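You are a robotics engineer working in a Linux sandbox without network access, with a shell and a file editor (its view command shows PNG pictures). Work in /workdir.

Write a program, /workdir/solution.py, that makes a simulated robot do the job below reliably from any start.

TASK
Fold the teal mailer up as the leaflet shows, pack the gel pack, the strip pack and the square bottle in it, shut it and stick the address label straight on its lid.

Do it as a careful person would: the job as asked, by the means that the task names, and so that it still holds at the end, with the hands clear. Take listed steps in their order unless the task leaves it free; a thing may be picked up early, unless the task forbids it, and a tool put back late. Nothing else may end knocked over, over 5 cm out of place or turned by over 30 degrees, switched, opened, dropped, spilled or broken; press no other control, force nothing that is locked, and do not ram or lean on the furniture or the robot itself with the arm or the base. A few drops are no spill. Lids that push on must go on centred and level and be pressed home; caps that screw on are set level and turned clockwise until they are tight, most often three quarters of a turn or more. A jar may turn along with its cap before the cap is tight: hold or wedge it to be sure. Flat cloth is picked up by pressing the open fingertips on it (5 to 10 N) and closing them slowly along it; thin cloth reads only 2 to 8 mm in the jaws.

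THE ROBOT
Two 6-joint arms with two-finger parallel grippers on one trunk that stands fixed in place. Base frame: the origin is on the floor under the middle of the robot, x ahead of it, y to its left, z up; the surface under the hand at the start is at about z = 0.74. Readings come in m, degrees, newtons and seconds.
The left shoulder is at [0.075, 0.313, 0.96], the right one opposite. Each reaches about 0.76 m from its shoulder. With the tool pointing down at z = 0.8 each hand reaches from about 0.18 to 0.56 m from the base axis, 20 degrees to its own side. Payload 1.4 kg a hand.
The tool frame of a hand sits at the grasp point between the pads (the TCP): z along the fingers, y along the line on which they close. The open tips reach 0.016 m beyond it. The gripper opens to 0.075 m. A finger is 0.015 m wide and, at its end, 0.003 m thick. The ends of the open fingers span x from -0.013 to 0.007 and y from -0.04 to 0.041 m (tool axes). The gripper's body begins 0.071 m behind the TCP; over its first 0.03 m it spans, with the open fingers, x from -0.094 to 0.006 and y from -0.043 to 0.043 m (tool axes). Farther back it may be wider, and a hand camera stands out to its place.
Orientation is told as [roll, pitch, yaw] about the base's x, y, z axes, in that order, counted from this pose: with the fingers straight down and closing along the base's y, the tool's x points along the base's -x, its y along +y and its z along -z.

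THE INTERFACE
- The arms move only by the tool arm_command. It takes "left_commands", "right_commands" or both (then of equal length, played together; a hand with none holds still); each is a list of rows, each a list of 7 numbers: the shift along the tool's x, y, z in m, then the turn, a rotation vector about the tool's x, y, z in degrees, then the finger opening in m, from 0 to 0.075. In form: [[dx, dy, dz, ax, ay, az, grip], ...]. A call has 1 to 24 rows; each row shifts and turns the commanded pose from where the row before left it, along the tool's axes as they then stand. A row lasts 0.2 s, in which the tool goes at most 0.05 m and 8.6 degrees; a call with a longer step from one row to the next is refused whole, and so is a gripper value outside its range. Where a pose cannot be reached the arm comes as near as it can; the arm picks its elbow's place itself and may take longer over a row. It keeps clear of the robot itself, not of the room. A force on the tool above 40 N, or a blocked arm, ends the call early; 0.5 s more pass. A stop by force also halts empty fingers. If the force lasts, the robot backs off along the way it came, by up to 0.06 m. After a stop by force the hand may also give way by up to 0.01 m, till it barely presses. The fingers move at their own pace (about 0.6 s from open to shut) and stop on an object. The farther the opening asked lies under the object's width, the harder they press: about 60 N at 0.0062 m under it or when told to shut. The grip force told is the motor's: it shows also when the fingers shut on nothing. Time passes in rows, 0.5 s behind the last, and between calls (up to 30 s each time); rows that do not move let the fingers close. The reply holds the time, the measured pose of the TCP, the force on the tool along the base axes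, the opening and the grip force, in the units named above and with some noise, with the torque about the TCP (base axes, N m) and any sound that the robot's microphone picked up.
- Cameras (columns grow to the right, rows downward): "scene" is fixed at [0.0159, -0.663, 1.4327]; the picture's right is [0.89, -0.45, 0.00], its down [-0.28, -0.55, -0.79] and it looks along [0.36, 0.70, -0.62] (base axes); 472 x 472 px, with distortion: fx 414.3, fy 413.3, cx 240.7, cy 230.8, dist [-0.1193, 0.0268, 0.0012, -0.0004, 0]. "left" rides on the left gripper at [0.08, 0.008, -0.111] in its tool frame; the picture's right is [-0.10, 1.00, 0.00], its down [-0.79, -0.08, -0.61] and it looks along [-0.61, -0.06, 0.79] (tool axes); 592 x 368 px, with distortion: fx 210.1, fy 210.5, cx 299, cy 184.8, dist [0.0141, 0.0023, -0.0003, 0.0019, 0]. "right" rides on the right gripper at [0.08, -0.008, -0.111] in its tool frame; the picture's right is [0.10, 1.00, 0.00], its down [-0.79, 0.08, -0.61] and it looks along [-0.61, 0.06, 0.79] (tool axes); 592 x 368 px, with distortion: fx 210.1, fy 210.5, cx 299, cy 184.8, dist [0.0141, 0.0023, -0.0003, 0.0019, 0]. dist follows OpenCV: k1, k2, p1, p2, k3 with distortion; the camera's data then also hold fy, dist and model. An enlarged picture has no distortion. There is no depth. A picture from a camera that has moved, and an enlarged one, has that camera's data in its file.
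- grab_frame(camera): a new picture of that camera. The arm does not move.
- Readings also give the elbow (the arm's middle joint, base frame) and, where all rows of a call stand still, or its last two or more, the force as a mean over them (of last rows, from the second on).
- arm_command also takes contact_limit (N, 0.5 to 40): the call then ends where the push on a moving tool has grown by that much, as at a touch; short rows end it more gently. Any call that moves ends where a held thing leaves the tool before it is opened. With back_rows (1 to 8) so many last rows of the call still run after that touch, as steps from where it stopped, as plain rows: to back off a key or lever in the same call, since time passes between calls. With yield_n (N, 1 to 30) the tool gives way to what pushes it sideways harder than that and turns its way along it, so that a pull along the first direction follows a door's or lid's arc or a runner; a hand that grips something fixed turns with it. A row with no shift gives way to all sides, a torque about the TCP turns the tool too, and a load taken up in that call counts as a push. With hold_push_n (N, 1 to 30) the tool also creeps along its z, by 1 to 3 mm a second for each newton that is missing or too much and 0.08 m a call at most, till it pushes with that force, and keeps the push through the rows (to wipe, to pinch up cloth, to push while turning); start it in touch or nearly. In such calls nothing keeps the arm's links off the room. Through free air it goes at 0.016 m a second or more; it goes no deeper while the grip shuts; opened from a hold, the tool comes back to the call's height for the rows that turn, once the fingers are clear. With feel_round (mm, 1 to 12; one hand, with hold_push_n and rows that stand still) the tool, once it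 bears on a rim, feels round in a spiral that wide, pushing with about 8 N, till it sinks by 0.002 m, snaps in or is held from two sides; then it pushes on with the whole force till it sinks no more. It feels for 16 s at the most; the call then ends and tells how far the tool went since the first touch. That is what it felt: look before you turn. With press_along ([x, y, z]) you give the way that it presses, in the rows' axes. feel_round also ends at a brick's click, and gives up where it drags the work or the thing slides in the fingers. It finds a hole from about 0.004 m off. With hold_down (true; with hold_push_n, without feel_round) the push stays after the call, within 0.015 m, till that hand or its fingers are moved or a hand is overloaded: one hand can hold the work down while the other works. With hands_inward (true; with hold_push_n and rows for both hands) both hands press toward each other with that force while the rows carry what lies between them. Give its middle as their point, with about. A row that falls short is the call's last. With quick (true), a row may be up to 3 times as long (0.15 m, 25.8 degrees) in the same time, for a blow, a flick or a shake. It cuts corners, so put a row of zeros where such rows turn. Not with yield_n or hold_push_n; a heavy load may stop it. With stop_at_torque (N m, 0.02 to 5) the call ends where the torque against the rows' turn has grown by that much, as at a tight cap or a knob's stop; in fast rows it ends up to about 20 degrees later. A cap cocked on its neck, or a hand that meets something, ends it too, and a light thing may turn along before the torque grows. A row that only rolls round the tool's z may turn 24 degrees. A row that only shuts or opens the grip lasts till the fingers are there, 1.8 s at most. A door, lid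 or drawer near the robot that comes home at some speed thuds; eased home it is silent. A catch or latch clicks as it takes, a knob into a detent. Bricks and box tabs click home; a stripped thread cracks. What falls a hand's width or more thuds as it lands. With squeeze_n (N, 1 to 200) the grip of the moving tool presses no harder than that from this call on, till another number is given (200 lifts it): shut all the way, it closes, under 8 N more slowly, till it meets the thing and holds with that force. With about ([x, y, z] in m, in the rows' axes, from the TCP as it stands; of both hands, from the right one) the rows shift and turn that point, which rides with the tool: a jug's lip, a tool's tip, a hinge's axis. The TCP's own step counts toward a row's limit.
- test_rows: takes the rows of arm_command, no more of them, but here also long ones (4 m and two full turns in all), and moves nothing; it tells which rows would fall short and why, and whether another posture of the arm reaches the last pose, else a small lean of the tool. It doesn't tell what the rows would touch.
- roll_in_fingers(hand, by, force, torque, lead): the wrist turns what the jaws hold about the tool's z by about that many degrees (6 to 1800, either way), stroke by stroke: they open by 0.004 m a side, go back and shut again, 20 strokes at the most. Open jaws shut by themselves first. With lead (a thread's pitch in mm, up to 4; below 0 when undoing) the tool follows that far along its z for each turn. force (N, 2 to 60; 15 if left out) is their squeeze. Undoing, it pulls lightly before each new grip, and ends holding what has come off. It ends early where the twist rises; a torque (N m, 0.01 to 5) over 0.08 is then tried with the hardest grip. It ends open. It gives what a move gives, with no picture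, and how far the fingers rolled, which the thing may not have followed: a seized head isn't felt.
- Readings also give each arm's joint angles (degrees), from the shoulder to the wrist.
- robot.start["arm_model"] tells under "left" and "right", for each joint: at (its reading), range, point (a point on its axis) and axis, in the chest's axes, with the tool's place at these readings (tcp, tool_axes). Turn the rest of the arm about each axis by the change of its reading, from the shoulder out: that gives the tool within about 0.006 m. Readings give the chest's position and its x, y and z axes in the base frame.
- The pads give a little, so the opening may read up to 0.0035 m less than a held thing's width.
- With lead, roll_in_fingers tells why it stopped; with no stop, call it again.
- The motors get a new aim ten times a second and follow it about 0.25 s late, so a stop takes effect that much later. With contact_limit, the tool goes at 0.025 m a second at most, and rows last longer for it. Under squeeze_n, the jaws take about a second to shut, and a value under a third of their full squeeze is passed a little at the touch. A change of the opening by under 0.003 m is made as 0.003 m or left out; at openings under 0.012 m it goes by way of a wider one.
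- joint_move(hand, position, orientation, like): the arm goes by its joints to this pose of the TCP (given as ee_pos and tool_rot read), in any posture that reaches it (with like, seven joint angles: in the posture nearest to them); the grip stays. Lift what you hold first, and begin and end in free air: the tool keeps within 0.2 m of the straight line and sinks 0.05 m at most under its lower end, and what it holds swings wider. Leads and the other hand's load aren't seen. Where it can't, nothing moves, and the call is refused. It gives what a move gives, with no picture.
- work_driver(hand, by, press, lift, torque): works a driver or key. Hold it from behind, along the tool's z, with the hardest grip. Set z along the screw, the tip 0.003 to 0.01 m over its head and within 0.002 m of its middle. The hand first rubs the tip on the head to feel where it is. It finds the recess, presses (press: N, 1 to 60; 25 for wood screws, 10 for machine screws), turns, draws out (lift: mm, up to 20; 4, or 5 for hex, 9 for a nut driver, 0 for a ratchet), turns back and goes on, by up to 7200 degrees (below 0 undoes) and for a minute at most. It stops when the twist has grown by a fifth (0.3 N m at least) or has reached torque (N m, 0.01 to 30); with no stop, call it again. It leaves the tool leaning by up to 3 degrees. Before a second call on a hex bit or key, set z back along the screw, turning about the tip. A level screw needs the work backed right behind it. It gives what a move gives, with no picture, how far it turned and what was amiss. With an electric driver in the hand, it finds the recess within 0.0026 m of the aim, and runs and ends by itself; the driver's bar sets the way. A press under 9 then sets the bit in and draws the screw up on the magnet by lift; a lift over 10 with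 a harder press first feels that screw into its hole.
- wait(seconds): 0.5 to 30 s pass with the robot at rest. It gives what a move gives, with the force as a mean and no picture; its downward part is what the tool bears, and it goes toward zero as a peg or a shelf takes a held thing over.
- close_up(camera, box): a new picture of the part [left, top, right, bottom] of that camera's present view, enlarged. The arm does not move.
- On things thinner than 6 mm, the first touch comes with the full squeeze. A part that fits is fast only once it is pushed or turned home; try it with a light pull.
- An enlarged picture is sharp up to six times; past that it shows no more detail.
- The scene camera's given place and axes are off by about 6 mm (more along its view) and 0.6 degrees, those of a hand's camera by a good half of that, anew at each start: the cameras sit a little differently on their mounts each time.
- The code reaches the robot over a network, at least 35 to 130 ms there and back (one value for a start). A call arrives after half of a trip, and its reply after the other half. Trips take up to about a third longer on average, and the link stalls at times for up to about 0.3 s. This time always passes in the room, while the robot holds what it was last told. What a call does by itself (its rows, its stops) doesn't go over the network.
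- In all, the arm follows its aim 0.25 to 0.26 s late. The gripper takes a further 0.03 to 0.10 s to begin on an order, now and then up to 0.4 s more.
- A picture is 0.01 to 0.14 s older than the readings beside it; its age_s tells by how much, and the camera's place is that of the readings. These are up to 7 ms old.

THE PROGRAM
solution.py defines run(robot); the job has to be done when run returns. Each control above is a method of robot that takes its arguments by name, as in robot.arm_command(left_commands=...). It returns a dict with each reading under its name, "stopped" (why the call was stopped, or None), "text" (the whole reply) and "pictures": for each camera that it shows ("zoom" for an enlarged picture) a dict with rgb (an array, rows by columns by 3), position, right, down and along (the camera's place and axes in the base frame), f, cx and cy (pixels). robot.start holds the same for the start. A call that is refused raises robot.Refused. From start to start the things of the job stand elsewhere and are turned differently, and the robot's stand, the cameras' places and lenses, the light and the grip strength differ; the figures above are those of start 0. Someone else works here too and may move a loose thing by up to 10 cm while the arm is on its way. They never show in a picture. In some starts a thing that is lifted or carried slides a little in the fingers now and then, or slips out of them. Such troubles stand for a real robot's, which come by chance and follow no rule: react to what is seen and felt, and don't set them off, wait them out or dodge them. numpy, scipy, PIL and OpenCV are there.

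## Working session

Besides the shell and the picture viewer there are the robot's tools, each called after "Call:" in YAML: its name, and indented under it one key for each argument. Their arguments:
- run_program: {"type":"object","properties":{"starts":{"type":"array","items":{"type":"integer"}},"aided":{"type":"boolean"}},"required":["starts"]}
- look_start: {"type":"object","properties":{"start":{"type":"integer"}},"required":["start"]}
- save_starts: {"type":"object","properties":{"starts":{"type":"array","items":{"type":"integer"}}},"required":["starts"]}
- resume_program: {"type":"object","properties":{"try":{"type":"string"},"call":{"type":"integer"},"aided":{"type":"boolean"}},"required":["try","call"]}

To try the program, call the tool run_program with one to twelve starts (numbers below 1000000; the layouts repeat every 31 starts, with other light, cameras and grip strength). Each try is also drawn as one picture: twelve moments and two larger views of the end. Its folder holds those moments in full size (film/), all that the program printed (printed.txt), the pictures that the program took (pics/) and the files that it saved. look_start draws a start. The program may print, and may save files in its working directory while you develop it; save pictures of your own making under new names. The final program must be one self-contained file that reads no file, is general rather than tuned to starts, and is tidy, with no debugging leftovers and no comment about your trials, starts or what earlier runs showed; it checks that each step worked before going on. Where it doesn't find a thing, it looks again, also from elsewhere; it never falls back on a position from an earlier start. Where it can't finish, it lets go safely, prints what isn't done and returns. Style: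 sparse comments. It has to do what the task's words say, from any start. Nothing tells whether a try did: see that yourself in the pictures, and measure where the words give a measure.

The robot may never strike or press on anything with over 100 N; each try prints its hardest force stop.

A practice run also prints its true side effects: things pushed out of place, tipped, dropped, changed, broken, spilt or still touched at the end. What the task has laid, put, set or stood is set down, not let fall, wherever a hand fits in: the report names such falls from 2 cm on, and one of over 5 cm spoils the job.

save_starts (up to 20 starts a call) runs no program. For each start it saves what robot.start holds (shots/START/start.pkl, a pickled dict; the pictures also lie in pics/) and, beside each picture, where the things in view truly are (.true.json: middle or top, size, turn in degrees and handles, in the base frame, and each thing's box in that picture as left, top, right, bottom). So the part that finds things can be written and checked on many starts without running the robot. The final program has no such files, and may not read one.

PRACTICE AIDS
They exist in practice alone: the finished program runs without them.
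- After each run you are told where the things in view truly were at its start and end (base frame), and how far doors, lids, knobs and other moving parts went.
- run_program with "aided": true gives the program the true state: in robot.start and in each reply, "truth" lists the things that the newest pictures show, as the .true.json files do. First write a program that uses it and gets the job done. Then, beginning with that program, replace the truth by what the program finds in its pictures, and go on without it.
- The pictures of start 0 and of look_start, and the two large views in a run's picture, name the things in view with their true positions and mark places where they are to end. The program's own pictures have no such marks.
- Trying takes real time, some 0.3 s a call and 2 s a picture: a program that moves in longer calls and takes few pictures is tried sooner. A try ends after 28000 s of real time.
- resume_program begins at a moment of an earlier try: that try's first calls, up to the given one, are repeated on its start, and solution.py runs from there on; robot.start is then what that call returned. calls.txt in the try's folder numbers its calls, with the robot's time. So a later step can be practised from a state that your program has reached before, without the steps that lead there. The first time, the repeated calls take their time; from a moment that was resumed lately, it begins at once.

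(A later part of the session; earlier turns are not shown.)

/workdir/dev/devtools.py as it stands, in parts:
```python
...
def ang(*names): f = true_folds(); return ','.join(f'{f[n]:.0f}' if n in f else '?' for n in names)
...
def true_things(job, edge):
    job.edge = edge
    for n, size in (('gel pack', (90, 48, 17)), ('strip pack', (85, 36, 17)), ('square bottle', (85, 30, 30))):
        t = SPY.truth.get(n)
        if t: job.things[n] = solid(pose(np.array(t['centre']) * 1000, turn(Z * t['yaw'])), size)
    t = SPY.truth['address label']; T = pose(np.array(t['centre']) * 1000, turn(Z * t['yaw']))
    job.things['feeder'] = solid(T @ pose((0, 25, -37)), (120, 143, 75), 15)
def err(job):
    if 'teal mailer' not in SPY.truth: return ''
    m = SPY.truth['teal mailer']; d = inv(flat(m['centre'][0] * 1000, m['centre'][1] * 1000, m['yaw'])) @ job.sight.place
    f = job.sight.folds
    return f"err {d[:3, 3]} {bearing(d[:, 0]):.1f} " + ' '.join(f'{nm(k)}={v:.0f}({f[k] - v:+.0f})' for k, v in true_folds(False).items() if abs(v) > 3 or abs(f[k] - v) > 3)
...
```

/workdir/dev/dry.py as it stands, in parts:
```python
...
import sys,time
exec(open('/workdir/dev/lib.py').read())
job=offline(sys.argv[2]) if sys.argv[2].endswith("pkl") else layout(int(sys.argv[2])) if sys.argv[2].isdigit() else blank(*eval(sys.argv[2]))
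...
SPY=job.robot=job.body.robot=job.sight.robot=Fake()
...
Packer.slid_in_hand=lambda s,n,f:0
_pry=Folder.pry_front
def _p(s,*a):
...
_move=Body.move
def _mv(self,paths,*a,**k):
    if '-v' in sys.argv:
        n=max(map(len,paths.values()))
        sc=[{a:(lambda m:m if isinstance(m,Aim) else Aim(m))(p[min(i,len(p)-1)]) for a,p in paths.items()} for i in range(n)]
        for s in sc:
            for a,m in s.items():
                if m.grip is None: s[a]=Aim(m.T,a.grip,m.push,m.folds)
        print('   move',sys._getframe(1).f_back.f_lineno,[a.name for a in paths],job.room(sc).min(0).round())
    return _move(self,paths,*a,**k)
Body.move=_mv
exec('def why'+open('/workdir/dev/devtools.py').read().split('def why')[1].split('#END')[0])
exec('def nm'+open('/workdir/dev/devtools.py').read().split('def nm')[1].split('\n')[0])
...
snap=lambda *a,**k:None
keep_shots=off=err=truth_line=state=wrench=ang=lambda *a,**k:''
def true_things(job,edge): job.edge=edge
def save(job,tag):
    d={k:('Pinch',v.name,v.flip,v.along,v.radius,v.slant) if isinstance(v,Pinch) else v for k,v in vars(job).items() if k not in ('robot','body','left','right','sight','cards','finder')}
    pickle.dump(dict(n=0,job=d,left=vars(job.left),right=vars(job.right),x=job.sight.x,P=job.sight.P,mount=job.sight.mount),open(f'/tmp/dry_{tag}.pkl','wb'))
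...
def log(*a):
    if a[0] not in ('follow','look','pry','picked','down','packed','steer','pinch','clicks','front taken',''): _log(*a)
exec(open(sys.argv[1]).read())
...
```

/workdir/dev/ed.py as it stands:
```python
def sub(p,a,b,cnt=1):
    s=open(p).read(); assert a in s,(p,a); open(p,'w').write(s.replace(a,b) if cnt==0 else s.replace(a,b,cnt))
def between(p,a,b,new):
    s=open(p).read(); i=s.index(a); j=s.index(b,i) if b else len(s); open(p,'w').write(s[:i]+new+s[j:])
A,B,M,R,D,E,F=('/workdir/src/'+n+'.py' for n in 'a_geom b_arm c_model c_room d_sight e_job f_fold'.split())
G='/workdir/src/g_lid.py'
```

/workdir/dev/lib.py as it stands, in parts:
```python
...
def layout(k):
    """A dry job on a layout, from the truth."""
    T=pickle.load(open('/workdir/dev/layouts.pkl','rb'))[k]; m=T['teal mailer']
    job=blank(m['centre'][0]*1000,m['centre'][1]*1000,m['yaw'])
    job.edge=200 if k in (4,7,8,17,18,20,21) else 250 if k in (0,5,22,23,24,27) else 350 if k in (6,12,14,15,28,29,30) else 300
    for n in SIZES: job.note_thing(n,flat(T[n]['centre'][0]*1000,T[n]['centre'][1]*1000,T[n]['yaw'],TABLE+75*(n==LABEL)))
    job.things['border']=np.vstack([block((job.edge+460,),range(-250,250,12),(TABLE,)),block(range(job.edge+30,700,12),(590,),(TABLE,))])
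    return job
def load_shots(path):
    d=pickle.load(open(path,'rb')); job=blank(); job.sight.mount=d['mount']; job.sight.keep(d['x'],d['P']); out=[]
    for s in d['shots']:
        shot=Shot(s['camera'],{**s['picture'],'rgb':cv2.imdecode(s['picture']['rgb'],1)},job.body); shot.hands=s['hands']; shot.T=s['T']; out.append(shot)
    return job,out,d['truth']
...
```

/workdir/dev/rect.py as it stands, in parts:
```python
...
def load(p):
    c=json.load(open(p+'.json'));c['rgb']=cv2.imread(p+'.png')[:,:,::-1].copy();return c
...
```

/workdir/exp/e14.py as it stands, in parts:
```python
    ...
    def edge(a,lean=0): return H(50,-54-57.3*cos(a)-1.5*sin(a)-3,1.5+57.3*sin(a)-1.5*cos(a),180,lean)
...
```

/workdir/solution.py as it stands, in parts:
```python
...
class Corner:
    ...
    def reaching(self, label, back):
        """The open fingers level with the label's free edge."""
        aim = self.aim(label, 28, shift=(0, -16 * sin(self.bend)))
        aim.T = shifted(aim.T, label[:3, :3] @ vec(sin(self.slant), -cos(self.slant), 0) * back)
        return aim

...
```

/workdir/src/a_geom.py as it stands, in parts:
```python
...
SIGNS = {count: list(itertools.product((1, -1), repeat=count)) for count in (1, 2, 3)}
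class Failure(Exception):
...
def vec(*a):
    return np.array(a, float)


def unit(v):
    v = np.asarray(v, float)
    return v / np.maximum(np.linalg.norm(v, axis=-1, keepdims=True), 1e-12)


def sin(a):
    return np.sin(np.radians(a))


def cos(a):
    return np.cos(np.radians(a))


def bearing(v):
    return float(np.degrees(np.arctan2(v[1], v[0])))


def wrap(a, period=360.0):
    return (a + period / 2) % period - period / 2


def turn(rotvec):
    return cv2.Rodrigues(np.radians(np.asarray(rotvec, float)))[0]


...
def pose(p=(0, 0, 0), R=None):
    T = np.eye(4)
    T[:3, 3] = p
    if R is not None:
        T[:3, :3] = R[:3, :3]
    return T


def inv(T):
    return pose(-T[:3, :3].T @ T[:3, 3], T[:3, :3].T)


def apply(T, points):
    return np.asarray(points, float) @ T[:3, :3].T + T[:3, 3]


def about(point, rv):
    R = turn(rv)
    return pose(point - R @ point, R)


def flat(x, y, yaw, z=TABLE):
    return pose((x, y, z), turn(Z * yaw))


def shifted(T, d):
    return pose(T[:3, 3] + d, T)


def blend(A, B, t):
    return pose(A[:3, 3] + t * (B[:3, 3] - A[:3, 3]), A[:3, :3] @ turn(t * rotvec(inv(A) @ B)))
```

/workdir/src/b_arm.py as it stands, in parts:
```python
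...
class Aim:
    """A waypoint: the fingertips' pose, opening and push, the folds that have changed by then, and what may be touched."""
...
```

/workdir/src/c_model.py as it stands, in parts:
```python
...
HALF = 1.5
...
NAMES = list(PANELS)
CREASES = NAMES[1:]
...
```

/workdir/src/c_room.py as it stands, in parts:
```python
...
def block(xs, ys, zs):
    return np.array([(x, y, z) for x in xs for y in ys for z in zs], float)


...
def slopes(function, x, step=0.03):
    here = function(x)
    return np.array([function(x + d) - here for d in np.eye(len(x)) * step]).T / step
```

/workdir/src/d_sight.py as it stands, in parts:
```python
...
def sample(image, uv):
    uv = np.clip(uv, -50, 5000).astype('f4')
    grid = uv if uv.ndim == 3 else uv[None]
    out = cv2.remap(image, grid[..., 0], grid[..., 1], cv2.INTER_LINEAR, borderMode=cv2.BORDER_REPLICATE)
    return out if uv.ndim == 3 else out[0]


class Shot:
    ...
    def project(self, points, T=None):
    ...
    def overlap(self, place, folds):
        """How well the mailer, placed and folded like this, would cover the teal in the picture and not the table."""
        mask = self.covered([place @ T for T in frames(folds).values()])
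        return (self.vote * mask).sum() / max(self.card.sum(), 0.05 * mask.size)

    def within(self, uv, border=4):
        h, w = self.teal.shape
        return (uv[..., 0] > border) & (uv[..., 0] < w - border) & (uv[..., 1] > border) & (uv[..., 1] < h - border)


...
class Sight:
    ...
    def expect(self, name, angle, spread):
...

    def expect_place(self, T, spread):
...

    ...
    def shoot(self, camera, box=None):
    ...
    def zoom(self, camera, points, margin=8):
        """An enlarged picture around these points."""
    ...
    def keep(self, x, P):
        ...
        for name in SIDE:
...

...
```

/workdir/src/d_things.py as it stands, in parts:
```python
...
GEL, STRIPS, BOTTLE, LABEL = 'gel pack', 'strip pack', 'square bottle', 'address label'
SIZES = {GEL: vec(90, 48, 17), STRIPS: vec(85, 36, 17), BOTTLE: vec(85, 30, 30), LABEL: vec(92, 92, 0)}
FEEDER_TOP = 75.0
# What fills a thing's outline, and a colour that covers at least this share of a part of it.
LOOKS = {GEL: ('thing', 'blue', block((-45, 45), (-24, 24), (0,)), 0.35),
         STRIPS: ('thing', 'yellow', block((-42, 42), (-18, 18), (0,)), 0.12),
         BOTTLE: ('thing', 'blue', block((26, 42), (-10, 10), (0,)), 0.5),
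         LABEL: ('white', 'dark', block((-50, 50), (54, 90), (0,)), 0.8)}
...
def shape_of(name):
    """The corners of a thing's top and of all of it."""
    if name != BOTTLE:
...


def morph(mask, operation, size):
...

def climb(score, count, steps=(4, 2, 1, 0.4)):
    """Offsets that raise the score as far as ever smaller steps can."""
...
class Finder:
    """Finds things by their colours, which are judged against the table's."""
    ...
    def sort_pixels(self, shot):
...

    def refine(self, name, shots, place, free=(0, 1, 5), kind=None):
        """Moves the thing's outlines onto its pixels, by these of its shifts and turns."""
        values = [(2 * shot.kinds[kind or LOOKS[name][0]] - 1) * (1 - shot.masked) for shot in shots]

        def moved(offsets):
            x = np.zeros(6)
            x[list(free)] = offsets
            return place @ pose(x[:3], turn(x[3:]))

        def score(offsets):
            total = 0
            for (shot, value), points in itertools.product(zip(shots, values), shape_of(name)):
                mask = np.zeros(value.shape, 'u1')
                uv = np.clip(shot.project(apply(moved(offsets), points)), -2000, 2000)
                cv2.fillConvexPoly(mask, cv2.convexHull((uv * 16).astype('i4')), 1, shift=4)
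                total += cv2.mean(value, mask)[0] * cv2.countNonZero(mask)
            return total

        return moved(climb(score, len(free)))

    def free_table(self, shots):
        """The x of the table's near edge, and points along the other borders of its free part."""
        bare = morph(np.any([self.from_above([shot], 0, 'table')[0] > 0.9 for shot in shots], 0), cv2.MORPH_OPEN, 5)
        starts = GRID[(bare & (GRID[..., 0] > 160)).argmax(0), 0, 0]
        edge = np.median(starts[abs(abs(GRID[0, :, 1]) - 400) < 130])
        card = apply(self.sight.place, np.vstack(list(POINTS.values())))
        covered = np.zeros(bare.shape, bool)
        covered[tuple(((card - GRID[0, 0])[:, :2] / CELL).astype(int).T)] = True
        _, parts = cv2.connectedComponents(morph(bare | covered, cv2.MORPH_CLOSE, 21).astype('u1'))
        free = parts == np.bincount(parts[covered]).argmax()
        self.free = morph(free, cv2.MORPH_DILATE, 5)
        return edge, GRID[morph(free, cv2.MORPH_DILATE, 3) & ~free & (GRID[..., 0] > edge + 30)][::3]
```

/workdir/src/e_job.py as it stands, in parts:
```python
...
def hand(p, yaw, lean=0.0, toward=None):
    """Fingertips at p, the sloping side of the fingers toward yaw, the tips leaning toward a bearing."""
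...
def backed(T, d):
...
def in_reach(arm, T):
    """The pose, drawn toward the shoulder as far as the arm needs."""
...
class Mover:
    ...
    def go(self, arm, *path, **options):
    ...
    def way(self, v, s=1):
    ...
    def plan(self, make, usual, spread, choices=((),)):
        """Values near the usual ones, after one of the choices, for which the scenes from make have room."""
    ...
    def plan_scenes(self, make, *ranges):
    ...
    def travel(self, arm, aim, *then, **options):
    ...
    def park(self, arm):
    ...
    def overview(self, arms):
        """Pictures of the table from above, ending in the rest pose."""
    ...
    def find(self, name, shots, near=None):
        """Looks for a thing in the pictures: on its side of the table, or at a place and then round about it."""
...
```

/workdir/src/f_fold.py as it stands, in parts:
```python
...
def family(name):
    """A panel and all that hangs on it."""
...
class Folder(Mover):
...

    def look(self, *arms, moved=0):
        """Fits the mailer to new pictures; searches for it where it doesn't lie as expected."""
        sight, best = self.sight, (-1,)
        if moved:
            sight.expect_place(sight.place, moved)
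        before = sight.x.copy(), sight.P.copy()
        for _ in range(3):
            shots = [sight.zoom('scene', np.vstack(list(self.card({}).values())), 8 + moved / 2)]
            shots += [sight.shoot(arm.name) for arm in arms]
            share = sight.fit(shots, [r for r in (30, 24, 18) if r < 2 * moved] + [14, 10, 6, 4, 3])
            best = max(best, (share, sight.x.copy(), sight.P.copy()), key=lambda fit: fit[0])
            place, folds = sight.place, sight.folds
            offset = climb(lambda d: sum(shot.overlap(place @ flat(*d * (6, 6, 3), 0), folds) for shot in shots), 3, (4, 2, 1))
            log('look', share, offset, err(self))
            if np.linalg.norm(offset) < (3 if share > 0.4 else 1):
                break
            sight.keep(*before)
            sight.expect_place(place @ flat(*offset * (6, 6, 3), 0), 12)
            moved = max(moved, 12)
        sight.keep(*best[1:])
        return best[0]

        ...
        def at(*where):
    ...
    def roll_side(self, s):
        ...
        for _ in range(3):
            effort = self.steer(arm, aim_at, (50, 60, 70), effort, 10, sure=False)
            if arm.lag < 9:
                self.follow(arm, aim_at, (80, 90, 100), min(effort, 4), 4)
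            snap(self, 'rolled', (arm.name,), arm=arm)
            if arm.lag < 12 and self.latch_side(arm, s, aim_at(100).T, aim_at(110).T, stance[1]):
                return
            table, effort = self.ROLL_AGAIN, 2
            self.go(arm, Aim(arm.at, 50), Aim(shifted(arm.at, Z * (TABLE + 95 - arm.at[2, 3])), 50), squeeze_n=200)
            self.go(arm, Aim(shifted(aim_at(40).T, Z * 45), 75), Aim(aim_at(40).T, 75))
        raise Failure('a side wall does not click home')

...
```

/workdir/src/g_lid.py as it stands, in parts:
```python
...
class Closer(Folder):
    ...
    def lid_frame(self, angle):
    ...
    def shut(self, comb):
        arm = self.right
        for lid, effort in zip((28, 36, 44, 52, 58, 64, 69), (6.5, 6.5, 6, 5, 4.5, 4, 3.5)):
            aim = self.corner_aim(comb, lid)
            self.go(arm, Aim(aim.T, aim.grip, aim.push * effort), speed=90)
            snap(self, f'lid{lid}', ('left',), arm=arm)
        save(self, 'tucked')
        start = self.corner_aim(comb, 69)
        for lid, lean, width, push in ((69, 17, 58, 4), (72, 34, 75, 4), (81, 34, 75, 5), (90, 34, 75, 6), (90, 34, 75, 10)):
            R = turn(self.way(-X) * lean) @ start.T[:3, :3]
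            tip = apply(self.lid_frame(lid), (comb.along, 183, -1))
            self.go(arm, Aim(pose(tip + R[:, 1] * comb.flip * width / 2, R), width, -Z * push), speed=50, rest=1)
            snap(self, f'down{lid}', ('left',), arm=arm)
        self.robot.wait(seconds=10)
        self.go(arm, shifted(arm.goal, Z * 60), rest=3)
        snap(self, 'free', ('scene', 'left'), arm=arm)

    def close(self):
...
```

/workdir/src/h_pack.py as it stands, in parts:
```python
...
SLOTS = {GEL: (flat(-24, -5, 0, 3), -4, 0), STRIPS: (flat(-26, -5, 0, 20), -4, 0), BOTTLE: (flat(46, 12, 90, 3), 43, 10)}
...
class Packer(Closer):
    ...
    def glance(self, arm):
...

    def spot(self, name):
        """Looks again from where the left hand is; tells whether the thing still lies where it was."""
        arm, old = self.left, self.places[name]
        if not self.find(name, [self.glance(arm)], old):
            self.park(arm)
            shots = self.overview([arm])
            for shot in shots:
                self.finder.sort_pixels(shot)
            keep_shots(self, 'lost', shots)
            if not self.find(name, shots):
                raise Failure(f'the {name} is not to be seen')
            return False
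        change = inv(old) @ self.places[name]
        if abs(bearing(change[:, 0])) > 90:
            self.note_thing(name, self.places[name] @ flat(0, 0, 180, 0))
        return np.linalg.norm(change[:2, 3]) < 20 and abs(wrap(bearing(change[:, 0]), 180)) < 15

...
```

View /workdir/pics/m.png

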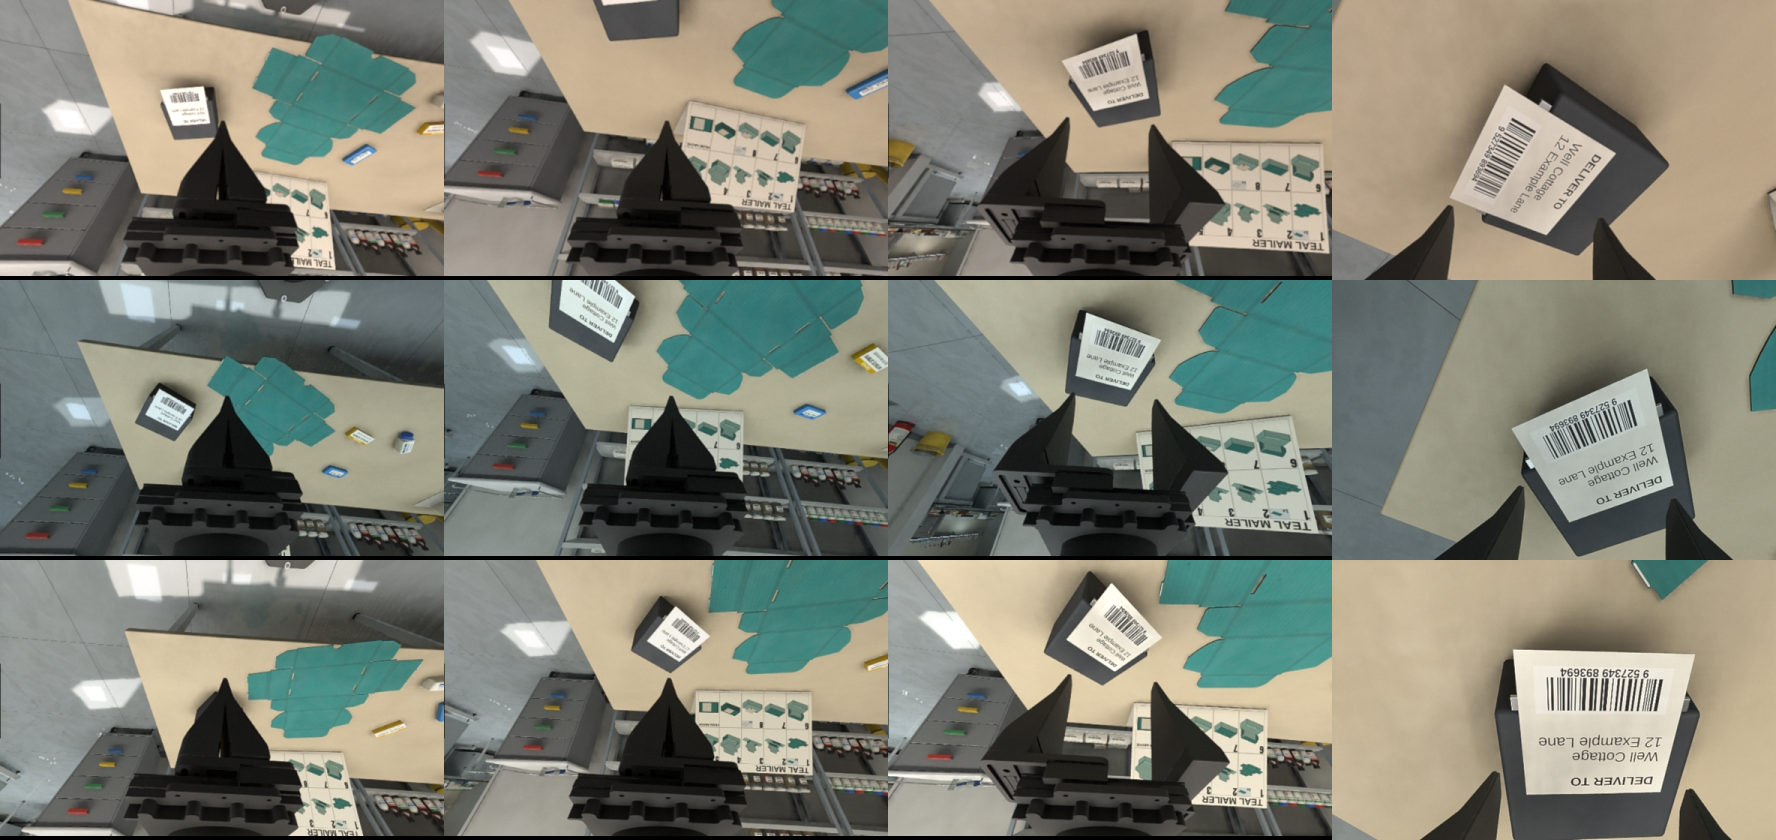

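```bash
cd /workdir; cat > src/j_label.py <<'E'


# ---------------------------------------------------------------- the label
# Its frame: y runs from the edge that stands off the feeder to the top of the text.

LABEL_PLACE = flat(20, 0, 0, 58.5)
LABEL_CORNERS = np.array([(46, -46, 0), (46, 46, 0), (-46, 46, 0), (-46, -46, 0)], float)
DIAGONAL, ACROSS = unit((-1, 1, 0)), unit((1, 1, 0))
SHUT_BOX = np.vstack([block((-99.8, 99.8), (-55.5, 55.5), (0,)), block((-99.8, 99.8), (-52.5, 55.5), (59.5,))])


def along_outline(corners, count=14):
    return np.vstack([np.linspace(a, b, count + 2)[1:-1] for a, b in zip(corners, np.roll(corners, -1, 0))])


def filled(mask):
    """The largest part of a mask, without its holes."""
    out = np.zeros(mask.shape, 'u1')
    contours = cv2.findContours(mask.astype('u1'), cv2.RETR_EXTERNAL, cv2.CHAIN_APPROX_NONE)[0]
    return cv2.drawContours(out, sorted(contours, key=cv2.contourArea)[-1:], -1, 1, -1)


def fit_outline(views, outline, spread):
    """Values that lay an outline on the masks' borders in the views (shot, mask, hidden), and the share that agrees."""
    fields = [cv2.blur(cv2.distanceTransform(1 - mask, cv2.DIST_L2, 5) - cv2.distanceTransform(mask, cv2.DIST_L2, 5), (3, 3))
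              for _, mask, _ in views]

    def misses(u):
        points = outline(u * spread)
        return np.concatenate([sample(field, shot.project(points)) * apply(inv(shot.T), points)[:, 2] / shot.picture['f']
                               for (shot, _, _), field in zip(views, fields)])

    u = np.zeros(len(spread))
    for reach in (16, 12, 8, 6, 4, 3, 2, 1.5, 1.5):
        shown = np.concatenate([shot.within(uv) & (sample(hidden, uv) < 0.5)
                                for shot, _, hidden in views for uv in [shot.project(outline(u * spread))]])
        r, J = misses(u), slopes(misses, u)
        w = shown / (1 + (r / reach) ** 2) ** 2 / reach ** 2
        u = u - np.linalg.solve(np.eye(len(u)) + J.T @ (J * w[:, None]), u + J.T @ (w * r))
    return u * spread, (abs(misses(u))[shown] < 2).sum() / max(shown.sum(), len(shown) / 2)


def drooping(points, along, across):
    """Points of the label where it hangs from its first corner."""
    return points - Z * (along * (points @ DIAGONAL / 130 + 0.5) ** 2 + across * (points @ ACROSS / 65) ** 2)[:, None]


class Corner:
    """A pinch on the right corner of the label's free edge."""
    AT = vec(33, -31, 0)

    def __init__(self, flip, slant, bend, slope):
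        self.flip, self.slant, self.bend, self.slope = flip, slant, bend, slope
        self.ahead = vec(-sin(slant), cos(slant), 0)
        self.local = pose(self.AT, np.c_[np.cross(flip * Z, self.ahead), flip * Z, self.ahead])

    def lifting(self, label, bend, shift, grip=0):
        """The corner bent up, and moved along and off the label."""
        return Aim(label @ pose((0, *shift)) @ about(self.AT + Y * 16, X * -bend) @ self.local, grip, touch=(LABEL,))

    def reaching(self, label, back):
        """The open fingers level with the label's free edge."""
        aim = self.lifting(label, self.bend, (-16 * (1 - cos(self.bend)), -16 * sin(self.bend) + 3), 28)
        aim.T = shifted(aim.T, label[:3, :3] @ self.ahead * -back)
        return aim

    def peeling(self, label):
        return [self.lifting(label, bend, shift) for bend, shift in ((45, (0, 3)), (55, (10, 22)), (55, (25, 50)), (50, (30, 85)))]

    def over(self, lid, height):
        """The held label's pose, with the pinch this high over its place."""
        return shifted(lid, Z * height) @ about(self.AT, ACROSS * -self.slope)


class Labeller(Packer):
    # Over the lid: the left fingertips' x, y and height, and the hand's yaw and lean.
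    VIEWS = (20, 0, 170, 90, 22), (-90, 10, 150, 70, 25)
    HOVER, LAID = 72, 9

    def on_lid(self, x, y, z, yaw, lean, toward=0, press=0):
        return Aim(self.sight.place @ hand((x, y, z), yaw, lean, toward), 0, -Z * press, touch=NAMES)

    def box_in(self, shot):
        """Where the shut mailer stands by one picture, and the share of its outline that agrees."""
        place = self.sight.place
        rim = along_outline(SHUT_BOX[cv2.convexHull(shot.project(apply(place, SHUT_BOX)).astype('f4'), returnPoints=False)[:, 0]])
        hidden = np.maximum(shot.masked, morph(shot.label, cv2.MORPH_DILATE, 9))
        mask = filled(morph(shot.card + shot.label > 0, cv2.MORPH_CLOSE, 13))
        values, share = fit_outline([(shot, mask, hidden)], lambda v: apply(place @ flat(*v), rim), vec(8, 8, 4, 1.5))
        return place @ flat(*values), share

    def watch(self):
        """Two pictures of the shut mailer from above; each camera's pose is put right by the mailer's outline."""
        def viewing(*values):
            return [{self.left: self.on_lid(*values)}]

        shots, places = [], []
        for view in self.VIEWS:
            self.travel(self.left, self.plan_scenes(viewing, view, (20, 15, 20, 20, 15))[0][self.left], rest=2)
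            shot = self.sight.zoom('left', apply(self.sight.place, np.vstack([SHUT_BOX, SHUT_BOX * (0.8, 1, 2)])), 14)
            self.finder.sort_pixels(shot)
            keep_shots(self, 'watch', [shot])
            shot.label = filled(morph(shot.kinds['white'], cv2.MORPH_OPEN, 21))
            place, share = self.box_in(shot)
            log('box', share, (inv(self.sight.place) @ place)[:3, 3], bearing((inv(self.sight.place) @ place)[:, 0]))
            if share < 0.5:
                return None
            shots.append(shot)
            places.append(place)
        self.sight.expect_place(blend(*places, 0.5), 2)
        for shot, place in zip(shots, places):
            shot.T = self.sight.place @ inv(place) @ shot.T
        return shots

    def watch_box(self):
        for _ in range(3):
            shots = self.watch()
            if shots:
                return shots
            self.sight.expect_place(self.covering([self.sight.shoot('left'), self.sight.shoot('scene')]), 6)
        raise Failure('the mailer does not look shut')

    def lid_angle(self, shots):
        """The fold of the lid at which its print looks alike from both sides."""
        def likeness(angle):
            points = apply(self.lid_frame(angle), block(np.arange(-92, -25, 0.7), np.arange(135, 210, 0.7), (-HALF,)))
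            return np.corrcoef([sample(shot.light, shot.project(points)) for shot in shots])[0, 1]

        return max(range(60, 96), key=likeness)

    def label_in(self, shots, expected, spread):
        """The corners of the label as the pictures show it, or None."""
        def shaped(points, v):
            return apply(expected @ about(Corner.AT, v[3:6]) @ pose(v[:3]), drooping(points, *v[6:]))

        rim = along_outline(LABEL_CORNERS)
        values, share = fit_outline([(shot, shot.label, shot.masked) for shot in shots], lambda v: shaped(rim, v), spread)
        log('label', share, values)
        return shaped(LABEL_CORNERS, values) if share > 0.55 else None

    def label_error(self, corners):
        """The corners' offsets from their places on the lid, and the label's turn against its place."""
        seen = apply(inv(self.sight.place @ LABEL_PLACE), corners)
        return seen - LABEL_CORNERS, bearing((np.sum(LABEL_CORNERS * seen), np.cross(LABEL_CORNERS, seen)[:, 2].sum()))

    def spot_label(self):
        arm = self.right
        for _ in range(3):
            old = self.places[LABEL]
            ahead = bearing(old[:3, 3] - (60, -300, 0))
            self.travel(arm, Aim(in_reach(arm, hand(old[:3, 3] + Z * 70, ahead, 8)), 75), rest=2)
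            shots = [self.glance(arm)]
            keep_shots(self, 'feeder', shots)
            if not self.find(LABEL, shots, old):
                self.park(arm)
                if not self.find(LABEL, [self.sorted_overview(arm)][0]):
                    break
            elif np.linalg.norm((self.places[LABEL] - old)[:3, 3]) < 30:
                return self.places[LABEL]
        raise Failure('the label is not to be seen')

    def peel_label(self):
        arm, label, lid = self.right, self.spot_label(), self.sight.place @ LABEL_PLACE

        def labelling(*stance):
            corner = Corner(*stance)
            laid = corner.over(lid, self.LAID) @ corner.local
            return [{arm: aim} for aim in (corner.reaching(label, 45), corner.reaching(label, 0), corner.peeling(label)[-1],
                                           Aim(shifted(laid, Z * self.HOVER), 0), Aim(laid, 0, touch=NAMES),
                                           Aim(backed(laid, 45), 12, touch=NAMES))]

        corner = Corner(*self.plan(labelling, (30, 30, 18), (35, 14, 12), SIGNS[1]))
        self.travel(arm, corner.reaching(label, 45), rest=2)
        self.go(arm, corner.reaching(label, 0), speed=60, rest=2)
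        snap(self, 'reached', ('right',), arm=arm)
        self.go(arm, corner.lifting(label, corner.bend, (0, -3)), rest=3)
        self.go(arm, *corner.peeling(label), speed=30)
        self.go(arm, in_reach(arm, shifted(arm.goal, Z * 40)), speed=60)
        self.travel(arm, Aim(corner.over(lid, self.HOVER + 50) @ corner.local, 0), corner.over(lid, self.HOVER) @ corner.local,
                    speed=100, rest=2)
        return corner

    def lay_label(self, corner):
        """Brings the label's lowest corner over its place, sets it down there and lowers the rest; False if none is held."""
        arm = self.right
        for left in range(4, -1, -1):
            corners = self.label_in(self.watch_box(), arm.at @ inv(corner.local), vec(8, 8, 5, 10, 10, 10, 15, 8))
            if corners is None:
                return False
            offsets, skew = self.label_error(corners)
            log('hover', offsets.tolist() and offsets.ravel(), skew, label_truth(self))
            turned = about(corners[2], Z * -skew)
            fix = pose(self.way(-offsets[2] * (1, 1, 0))) @ turned
            height = offsets[:, 2].min()
            if not left or np.linalg.norm(offsets[2, :2]) < 1.5 and abs(skew) < 1 and height < 14:
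                break
            self.go(arm, shifted(fix @ arm.goal, Z * (9 - height)), speed=40, rest=2)
        save(self, 'hover')
        start = fix @ arm.goal
        held = self.label_error(apply(fix, corners))[0][0] * (1, 1, 0) - DIAGONAL * 1.5
        end = shifted(start, self.way(-held))
        end[2, 3] += apply(self.sight.place @ LABEL_PLACE, Z * self.LAID)[2] - (arm.at[2, 3] + offsets[0, 2] * 0)
        self.go(arm, shifted(start, -Z * (height + 1)), speed=15, rest=1)
        snap(self, 'touch', ('left',), arm=arm); log(label_truth(self))
        self.go(arm, end, speed=15, rest=2)
        snap(self, 'laid', ('left',), arm=arm); log(label_truth(self))
        return True

    def release_label(self):
        arm, helper = self.right, self.left

        def pinning(yaw, lean, toward):
            return [{helper: self.on_lid(10, 8, z, yaw, lean, toward, press)} for z, press in ((95, 0), (66, 0), (58.5, 7))]

        above, near, pinned = (scene[helper] for scene in self.plan_scenes(pinning, (60, 22, 20), (50, 15, 50)))
        self.travel(helper, above, near)
        self.go(helper, pinned.T, pinned, speed=25, rest=1)
        self.go(arm, Aim(shifted(arm.goal, Z * 4), 12), rest=3)
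        snap(self, 'open', ('left',), arm=arm)
        self.go(arm, backed(arm.goal, 45), speed=40)
        snap(self, 'out', ('left',), arm=arm); log(label_truth(self))
        self.go(arm, shifted(arm.goal, Z * 50))
        self.go(helper, pinned.T, above, speed=60)

    def smooth_label(self):
        """One hand holds the mailer down while the other strokes the label, from its middle outward."""
        arm, holder = self.right, self.left

        def stroking(lean, yaw, own_lean, toward):
            held = self.on_lid(-68, 0, 58.5, yaw, own_lean, toward, 11)
            return [{holder: held, arm: self.on_lid(x, y, 58.5, 90, lean, 180, 4)} for x, y in ((-20, 0), (60, 38), (60, -38))]

        lean, *stance = self.plan(stroking, (15, 70, 28, 0), (12, 40, 12, 40))
        held = stroking(lean, *stance)[0][holder]
        self.travel(holder, Aim(shifted(held.T, Z * 35), 0), shifted(held.T, Z * 8))
        self.go(holder, held.T, held, speed=30)
        middle = self.on_lid(20, 0, 58.5, 90, lean, 180).T
        self.travel(arm, Aim(shifted(middle, Z * 35), 0))
        for s in (1, -1):
            self.go(arm, shifted(middle, Z * 8), middle, speed=50)
            lanes = [(20 + 40 * x * (-1) ** k, s * 12.5 * k) for k in range(4) for x in (1, -1)]
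            self.go(arm, *[self.on_lid(x, y, 58.5, 90, lean, 180, 4) for x, y in [(20, 0)] + lanes], speed=50)
            snap(self, 'wiped', ('left',), arm=arm); log(label_truth(self))
            self.go(arm, arm.goal, shifted(arm.goal, Z * 25), speed=60)
        self.go(holder, held.T, shifted(held.T, Z * 35), speed=60)
        self.park(arm)

    def stick_label(self):
        self.park(self.right)
        log('lid', self.lid_angle(self.watch_box()), ang('lid'))
        for _ in range(3):
            if self.lay_label(self.peel_label()):
                break
            self.park(self.right)
        else:
            raise Failure('the label does not come off its feeder')
        self.release_label()
        self.smooth_label()
        corners = self.label_in(self.watch_box(), self.sight.place @ LABEL_PLACE, vec(6, 6, 1, 1, 1, 5, 1, 1))
        offsets, skew = self.label_error(corners)
        log('done', offsets.mean(0), skew, label_truth(self))


class Job(Labeller):
    pass
E
cat > /tmp/e.py <<'E'
exec(open('/workdir/dev/ed.py').read())
T='/workdir/src/d_things.py'; H='/workdir/src/h_pack.py'; J='/workdir/src/j_label.py'
sub(F,"""            place, folds = sight.place, sight.folds
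            offset = climb(lambda d: sum(shot.overlap(place @ flat(*d * (6, 6, 3), 0), folds) for shot in shots), 3, (4, 2, 1))
            log('look', share, offset, err(self))
            if np.linalg.norm(offset) < (3 if share > 0.4 else 1):
                break
            sight.keep(*before)
            sight.expect_place(place @ flat(*offset * (6, 6, 3), 0), 12)
""","""            place = self.covering(shots)
            change = inv(sight.place) @ place
            log('look', share, change[:2, 3], err(self))
            if np.linalg.norm([*change[:2, 3], 2 * bearing(change[:, 0])]) < (17.9 if share > 0.4 else 5):
                break
            sight.keep(*before)
            sight.expect_place(place, 12)
""")
sub(F,"""    def look(self, *arms, moved=0):""","""    def covering(self, shots):
        \"\"\"The place, roughly, at which the mailer best covers the teal in the pictures.\"\"\"
        place, folds = self.sight.place, self.sight.folds
        offset = climb(lambda d: sum(shot.overlap(place @ flat(*d * (6, 6, 3), 0), folds) for shot in shots), 3, (4, 2, 1))
        return place @ flat(*offset * (6, 6, 3), 0)

    def look(self, *arms, moved=0):""")
between(T,"    def refine(","    def free_table(",'''    def cover(self, shots, values, points):
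        """The sum of the values within the outline of these points, over all pictures."""
        total = 0
        for shot, value in zip(shots, values):
            mask, uv = np.zeros(value.shape, 'u1'), np.clip(shot.project(points), -2000, 2000)
            cv2.fillConvexPoly(mask, cv2.convexHull((uv * 16).astype('i4')), 1, shift=4)
            total += cv2.mean(value, mask)[0] * cv2.countNonZero(mask)
        return total

    def refine(self, name, shots, place, free=(0, 1, 5), kind=None):
        """Moves the thing's outlines onto its pixels, by these of its shifts and turns."""
        values = [(2 * shot.kinds[kind or LOOKS[name][0]] - 1) * (1 - shot.masked) for shot in shots]

        def moved(offsets):
            x = np.zeros(6)
            x[list(free)] = offsets
            return place @ pose(x[:3], turn(x[3:]))

        def score(offsets):
            return sum(self.cover(shots, values, apply(moved(offsets), points)) for points in shape_of(name))

        place = moved(climb(score, len(free)))
        if name == LABEL:
            values = [(2 * (shot.kinds['dark'] | shot.kinds['white']) - 1) * (1 - shot.masked) for shot in shots]
            return max((place @ flat(0, 0, 90 * k, 0) for k in range(4)), key=lambda T: self.cover(shots, values, apply(T, FEEDER)))
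        return place

''')
sub(T,"FEEDER_TOP = 75.0\n","FEEDER_TOP = 75.0\nFEEDER = block((-60, 60), (-22, 96), (-FEEDER_TOP, 0))\n")
sub(H,"""            self.park(arm)
            shots = self.overview([arm])
            for shot in shots:
                self.finder.sort_pixels(shot)
            keep_shots(self, 'lost', shots)
            if not self.find(name, shots):
                raise Failure(f'the {name} is not to be seen')
            return False
""","""            self.seek(arm, name)
            return False
""")
sub(H,"""    def spot(self, name):""","""    def seek(self, arm, name):
        self.park(arm)
        shots = self.overview([arm])
        for shot in shots:
            self.finder.sort_pixels(shot)
        keep_shots(self, 'lost', shots)
        if not self.find(name, shots):
            raise Failure(f'the {name} is not to be seen')

    def spot(self, name):""")
sub(J,"""                self.park(arm)
                if not self.find(LABEL, [self.sorted_overview(arm)][0]):
                    break
""","""                self.seek(arm, LABEL)
""")
sub(J,"(arm.at[2, 3] + offsets[0, 2] * 0)","arm.at[2, 3]")
sub(J,"offsets.tolist() and offsets.ravel()","offsets.ravel()")
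sub(G,"""        snap(self, 'free', ('scene', 'left'), arm=arm)
""","""        for name in family('lid'):
            self.sight.expect(name, 90, 1)
        snap(self, 'free', ('scene', 'left'), arm=arm)
""")
sub('/workdir/dev/devtools.py',"#END","""def label_truth(job):
    t, m = SPY.fresh.get('address label'), SPY.truth.get('teal mailer lid')
    if not t: return 'no label'
    b = SPY.truth['teal mailer']
    return f"TRUE label {t['centre']} {t['yaw']} t{t['tilt']} {t['foot_top_z']} lid {m['centre']} {m.get('yaw')} {m['now']} box {b['centre']} {b['yaw']}"
#END""")
sub('/workdir/dev/dry.py',"keep_shots=off=","label_truth=keep_shots=off=")
E
python3 /tmp/e.py; sed -n '/def note_thing/,/def find/p' src/e_job.py; cat > /tmp/t.py <<'E'
exec(open('/workdir/dev/lib.py').read())
for f in sorted(glob.glob('/workdir/runs/08[019]_start*/shots_*_survey.pkl')):
    job,shots,truth=load_shots(f); job.edge=200
    shots=[s for s in shots if s.camera=='right']
    for s in shots: job.finder.sort_pixels(s)
    job.find(LABEL,shots); p=job.places[LABEL]; t=truth['address label']
    print(f[14:26],p[:2,3]-np.array(t['centre'][:2])*1000,round(wrap(bearing(p[:,0])-t['yaw']),1))
T=pickle.load(open('/workdir/dev/layouts.pkl','rb'))
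print([(k,[round(v*1000) for v in T[k]['address label']['centre'][:2]],T[k]['address label']['yaw']) for k in range(31)])
E
python3 /tmp/t.py | grep -v "^find"
```

```text
    def note_thing(self, name, place):
        self.places[name] = place
        if name == LABEL:
            self.things[name] = solid(place @ pose((0, 25, -FEEDER_TOP / 2)), (120, 143, FEEDER_TOP), 15)
        else:
            self.things[name] = solid(place @ pose(Z * SIZES[name][2] / 2), SIZES[name])

    def find(self, name, shots, near=None):
081_start1/s [0.9 4.9] 0.0
081_start10/ [14.4 10.7] 0.6
081_start14/ [-13.2  -9.8] -2.0
081_start20/ [ 8.7 -2.2] -1.4
081_start23/ [7.6 6.6] 1.0
081_start27/ [1.  1.3] 1.0
081_start29/ [ 7.  10.5] 1.6
081_start5/s [-8.7 -9.5] -1.0
081_start7/s [-2.  8.] 1.0
081_start9/s [ -7.4 -19.4] -0.6
089_start0/s [14.1  3.2] 0.6
089_start12/ [5.5 3.7] 0.6
089_start29/ [ 6.9 11.1] 2.0
[(0, [407, -370], -76.0), (1, [402, -277], -102.0), (2, [491, -381], -102.0), (3, [584, -293], -78.0), (4, [366, -377], -80.0), (5, [555, -413], -98.0), (6, [503, -371], -95.0), (7, [476, -406], -72.0), (8, [378, -392], -59.0), (9, [645, -225], -93.0), (10, [502, -387], -74.0), (11, [413, -413], -115.0), (12, [474, -426], -120.0), (13, [402, -438], -76.0), (14, [658, -382], -76.0), (15, [517, -391], -56.0), (16, [586, -373], -72.0), (17, [521, -327], -125.0), (18, [461, -397], -115.0), (19, [640, -417], -112.0), (20, [499, -391], -114.0), (21, [517, -312], -79.0), (22, [552, -405], -105.0), (23, [586, -255], -94.0), (24, [370, -389], -109.0), (25, [613, -503], -80.0), (26, [438, -522], -100.0), (27, [571, -319], -81.0), (28, [462, -451], -75.0), (29, [565, -284], -126.0), (30, [480, -300], -75.0)]
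```

```bash
cd /workdir; cat >> dev/dry.py <<'E'
E
cat > /tmp/e.py <<'E'
exec(open('/workdir/dev/ed.py').read())
sub('/workdir/dev/dry.py',"_pry=Folder.pry_front","""Labeller.box_in=lambda s,shot:(s.sight.place,1)
Labeller.lid_angle=lambda s,shots:90
Labeller.label_in=lambda s,shots,T,spread:apply(T,drooping(LABEL_CORNERS,12*(spread[6]>2),0))
_find=Mover.find
Mover.find=lambda s,n,shots,near=None:True
def _sort(s,shot): shot.kinds={'white':shot.card>2}
Finder.sort_pixels=_sort
_pry=Folder.pry_front""")
sub('/workdir/dev/dry.py',"'follow','look',","'follow','look','box','lid',")
E
python3 /tmp/e.py; cat > exp/e56.py <<'E'
def experiment(job):
    for n in SLOTS: job.things.pop(n, None)
    job.sight.expect_place(flat(max(job.edge + 50, 390), 0, -90), 1)
    for n in CREASES: job.sight.expect(n, {'top': 82, 'inner': 98}.get(n[0], 90), 1)
    job.stick_label()
E
python3 dev/dry.py exp/e56.py 0 -v 2>&1 | cut -c1-200; cat dev/dryall.sh
```

```text
   move 1103 ['right'] [ 33. 238. 106.  50.  50.  50.]
robot time 0 cpu 0.0
Traceback (most recent call last):
  File "/workdir/dev/dry.py", line 60, in <module>
    try: experiment(job)
         ~~~~~~~~~~^^^^^
  File "<string>", line 5, in experiment
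  File "<string>", line 2362, in stick_label
  File "<string>", line 1106, in park
  File "<string>", line 1103, in travel
  File "<string>", line 1000, in go
  File "/workdir/dev/dry.py", line 44, in _mv
    return _move(self,paths,*a,**k)
TypeError: Value after * must be an iterable, not Arm
#!/bin/bash
# usage: dryall.sh exp threshold [layouts]
cd /workdir; e=$1; th=$2; shift; shift
export OMP_NUM_THREADS=1 OPENBLAS_NUM_THREADS=1
echo ${@:-$(seq 0 30)} | tr ' ' '\n' | xargs -P2 -I{} sh -c "python3 dev/dry.py $e {} > /tmp/dry_{}.txt 2>&1"
for k in ${@:-$(seq 0 30)}; do python3 - $k $th <<'P'
import sys,re
k,th=sys.argv[1],float(sys.argv[2]); L=open(f'/tmp/dry_{k}.txt').read().split('\n'); out=[]
for l in L:
    m=re.match(r'plan (\w+) \[(.*?)\] \[.*?\] ([\d.]+) ?(.*)',l)
    if m and float(m[3])>th: out.append(f"{m[1]}[{' '.join(m[2].replace('.','').split())}] {m[3]} {m[4]}")
    elif l.startswith('route') and float(l.split()[2])>3*th: out.append(re.sub(' +',' ',l))
    elif re.match(r'\w*(Failure|Error)',l): out.append('!! '+l)
print(k,'|'.join(out)[:600], '' if any('!!' in o for o in out) else L[-2][11:])
P
done
```

```bash
cd /workdir; sed -i 's/def _mv(self,paths,\*a,\*\*k):/def _mv(self,paths,*aa,**k):/; s/return _move(self,paths,\*a,\*\*k)/return _move(self,paths,*aa,**k)/' dev/dry.py; python3 dev/dry.py exp/e56.py 0 -v 2>&1 | cut -c1-200
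```

```text
   move 1103 ['right'] [ 33. 238. 106.  50.  50.  50.]
plan viewing [ 20.   0. 170.  90.  22.] [ 28. 205. 214.  50.  50.  50.] 0.0 
   move 1103 ['left'] [ 28. 205.  92.  50.  50.  50.]
plan viewing [-90.  10. 150.  70.  25.] [ 34. 183. 198.  50.  50.  50.] 0.0 
   move 1103 ['left'] [ 30. 183. 198.  50.  50.  50.]
   move 1103 ['right'] [ 34. 189. 111.  50.  50.  50.]
plan labelling [ 1. 42. 30. 29.] [ 6. 35. 19. 50. 50. 50.] 0.0 
   move 1103 ['right'] [ 6. 35. 60. 50. 10. 50.]
   move 2287 ['right'] [18. 35. 83. 50. 50. 50.]
   move 2289 ['right'] [18. 37. 85. 50. 50. 50.]
   move 2290 ['right'] [  6.  53. 129.  50.  50.  50.]
   move 2291 ['right'] [ -1. 179. 210.  50.  50.  50.]
   move 1103 ['right'] [  5. 127.  70.  50.  50.  50.]
plan viewing [ 20.   0. 170.  90.  22.] [ 28. 205. 214.  50.  50.  50.] 0.0 
   move 1103 ['left'] [ 28. 187. 202.  50.  50.  50.]
plan viewing [-90.  10. 150.  70.  25.] [ 34. 183. 198.  50.  50.  50.] 0.0 
   move 1103 ['left'] [ 30. 183. 198.  50.  50.  50.]
hover [ -1.8   1.8  81.6   5.   -5.   47.5  13.9 -13.9   8.1   5.   -5.   47.5] 0.0 
   move 2310 ['right'] [ 21. 128.  79.  50.  60.  50.]
plan viewing [ 20.   0. 170.  90.  22.] [ 28. 205. 214.  50.  50.  40.] 0.0 
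   move 1103 ['left'] [ 28. 187. 202.  50.  50.  40.]
plan viewing [-90.  10. 150.  70.  25.] [ 34. 183. 198.  50.  50.  50.] 0.0 
   move 1103 ['left'] [ 30. 183. 198.  50.  50.  48.]
hover [-15.6  15.6  82.5  -8.8   8.8  48.4  -0.    0.    9.   -8.8   8.8  48.4] -0.0 
   move 2316 ['right'] [ 20. 118.  72.  50.  52.  50.]
   move 2318 ['right'] [16. 64. 30. 50.  5. 50.]
plan pinning [60. 22. 20.] [ 50.  94. 119.  50.  50.  43.] 0.0 
   move 1103 ['left'] [ 37. 102. 135.  50.  24.  50.]
   move 2330 ['left'] [ 55.  94. 119.  50.  -1.  43.]
   move 2331 ['right'] [15. 68. 31. 50.  4. 42.]
   move 2333 ['right'] [ 6. 90. 22. 50. 22. 50.]
   move 2335 ['right'] [  9. 140.  68.  50.  74.  50.]
   move 2336 ['left'] [ 50.  94. 132.  50.  -1.  50.]
plan stroking [18. 80. 31.  9.] [ 42.  87. 103.  50.  50.  19.] 0.0 
   move 1103 ['left'] [ 53.  95. 127.  50.   5.  50.]
   move 2349 ['left'] [ 62.  87. 105.  50.  -0.  50.]
   move 1103 ['right'] [ 17. 131.  74.  50.  28.  50.]
   move 2353 ['right'] [ 46.  96. 142.  50.   1.  50.]
   move 2355 ['right'] [ 38.  96. 135.  50.  50.  17.]
   move 2357 ['right'] [ 38.  96. 176.  50.  -1.  50.]
   move 2353 ['right'] [ 46.  96. 142.  50.   1.  50.]
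   move 2355 ['right'] [ 45.  96. 102.  50.  50.  17.]
   move 2357 ['right'] [ 49.  96. 110.  50.  -1.  50.]
   move 2358 ['left'] [ 58.  87. 124.  50.  -0.  50.]
   move 1103 ['right'] [ 33. 132.  94.  50.  29.  50.]
plan viewing [ 20.   0. 170.  90.  22.] [ 28. 205. 214.  50.  50.  50.] 0.0 
   move 1103 ['left'] [ 28. 139. 154.  50.  37.  50.]
plan viewing [-90.  10. 150.  70.  25.] [ 34. 183. 198.  50.  50.  50.] 0.0 
   move 1103 ['left'] [ 30. 183. 198.  50.  50.  50.]
done [-0.  0.  0.] -0.0 
robot time 99 cpu 2.6
```

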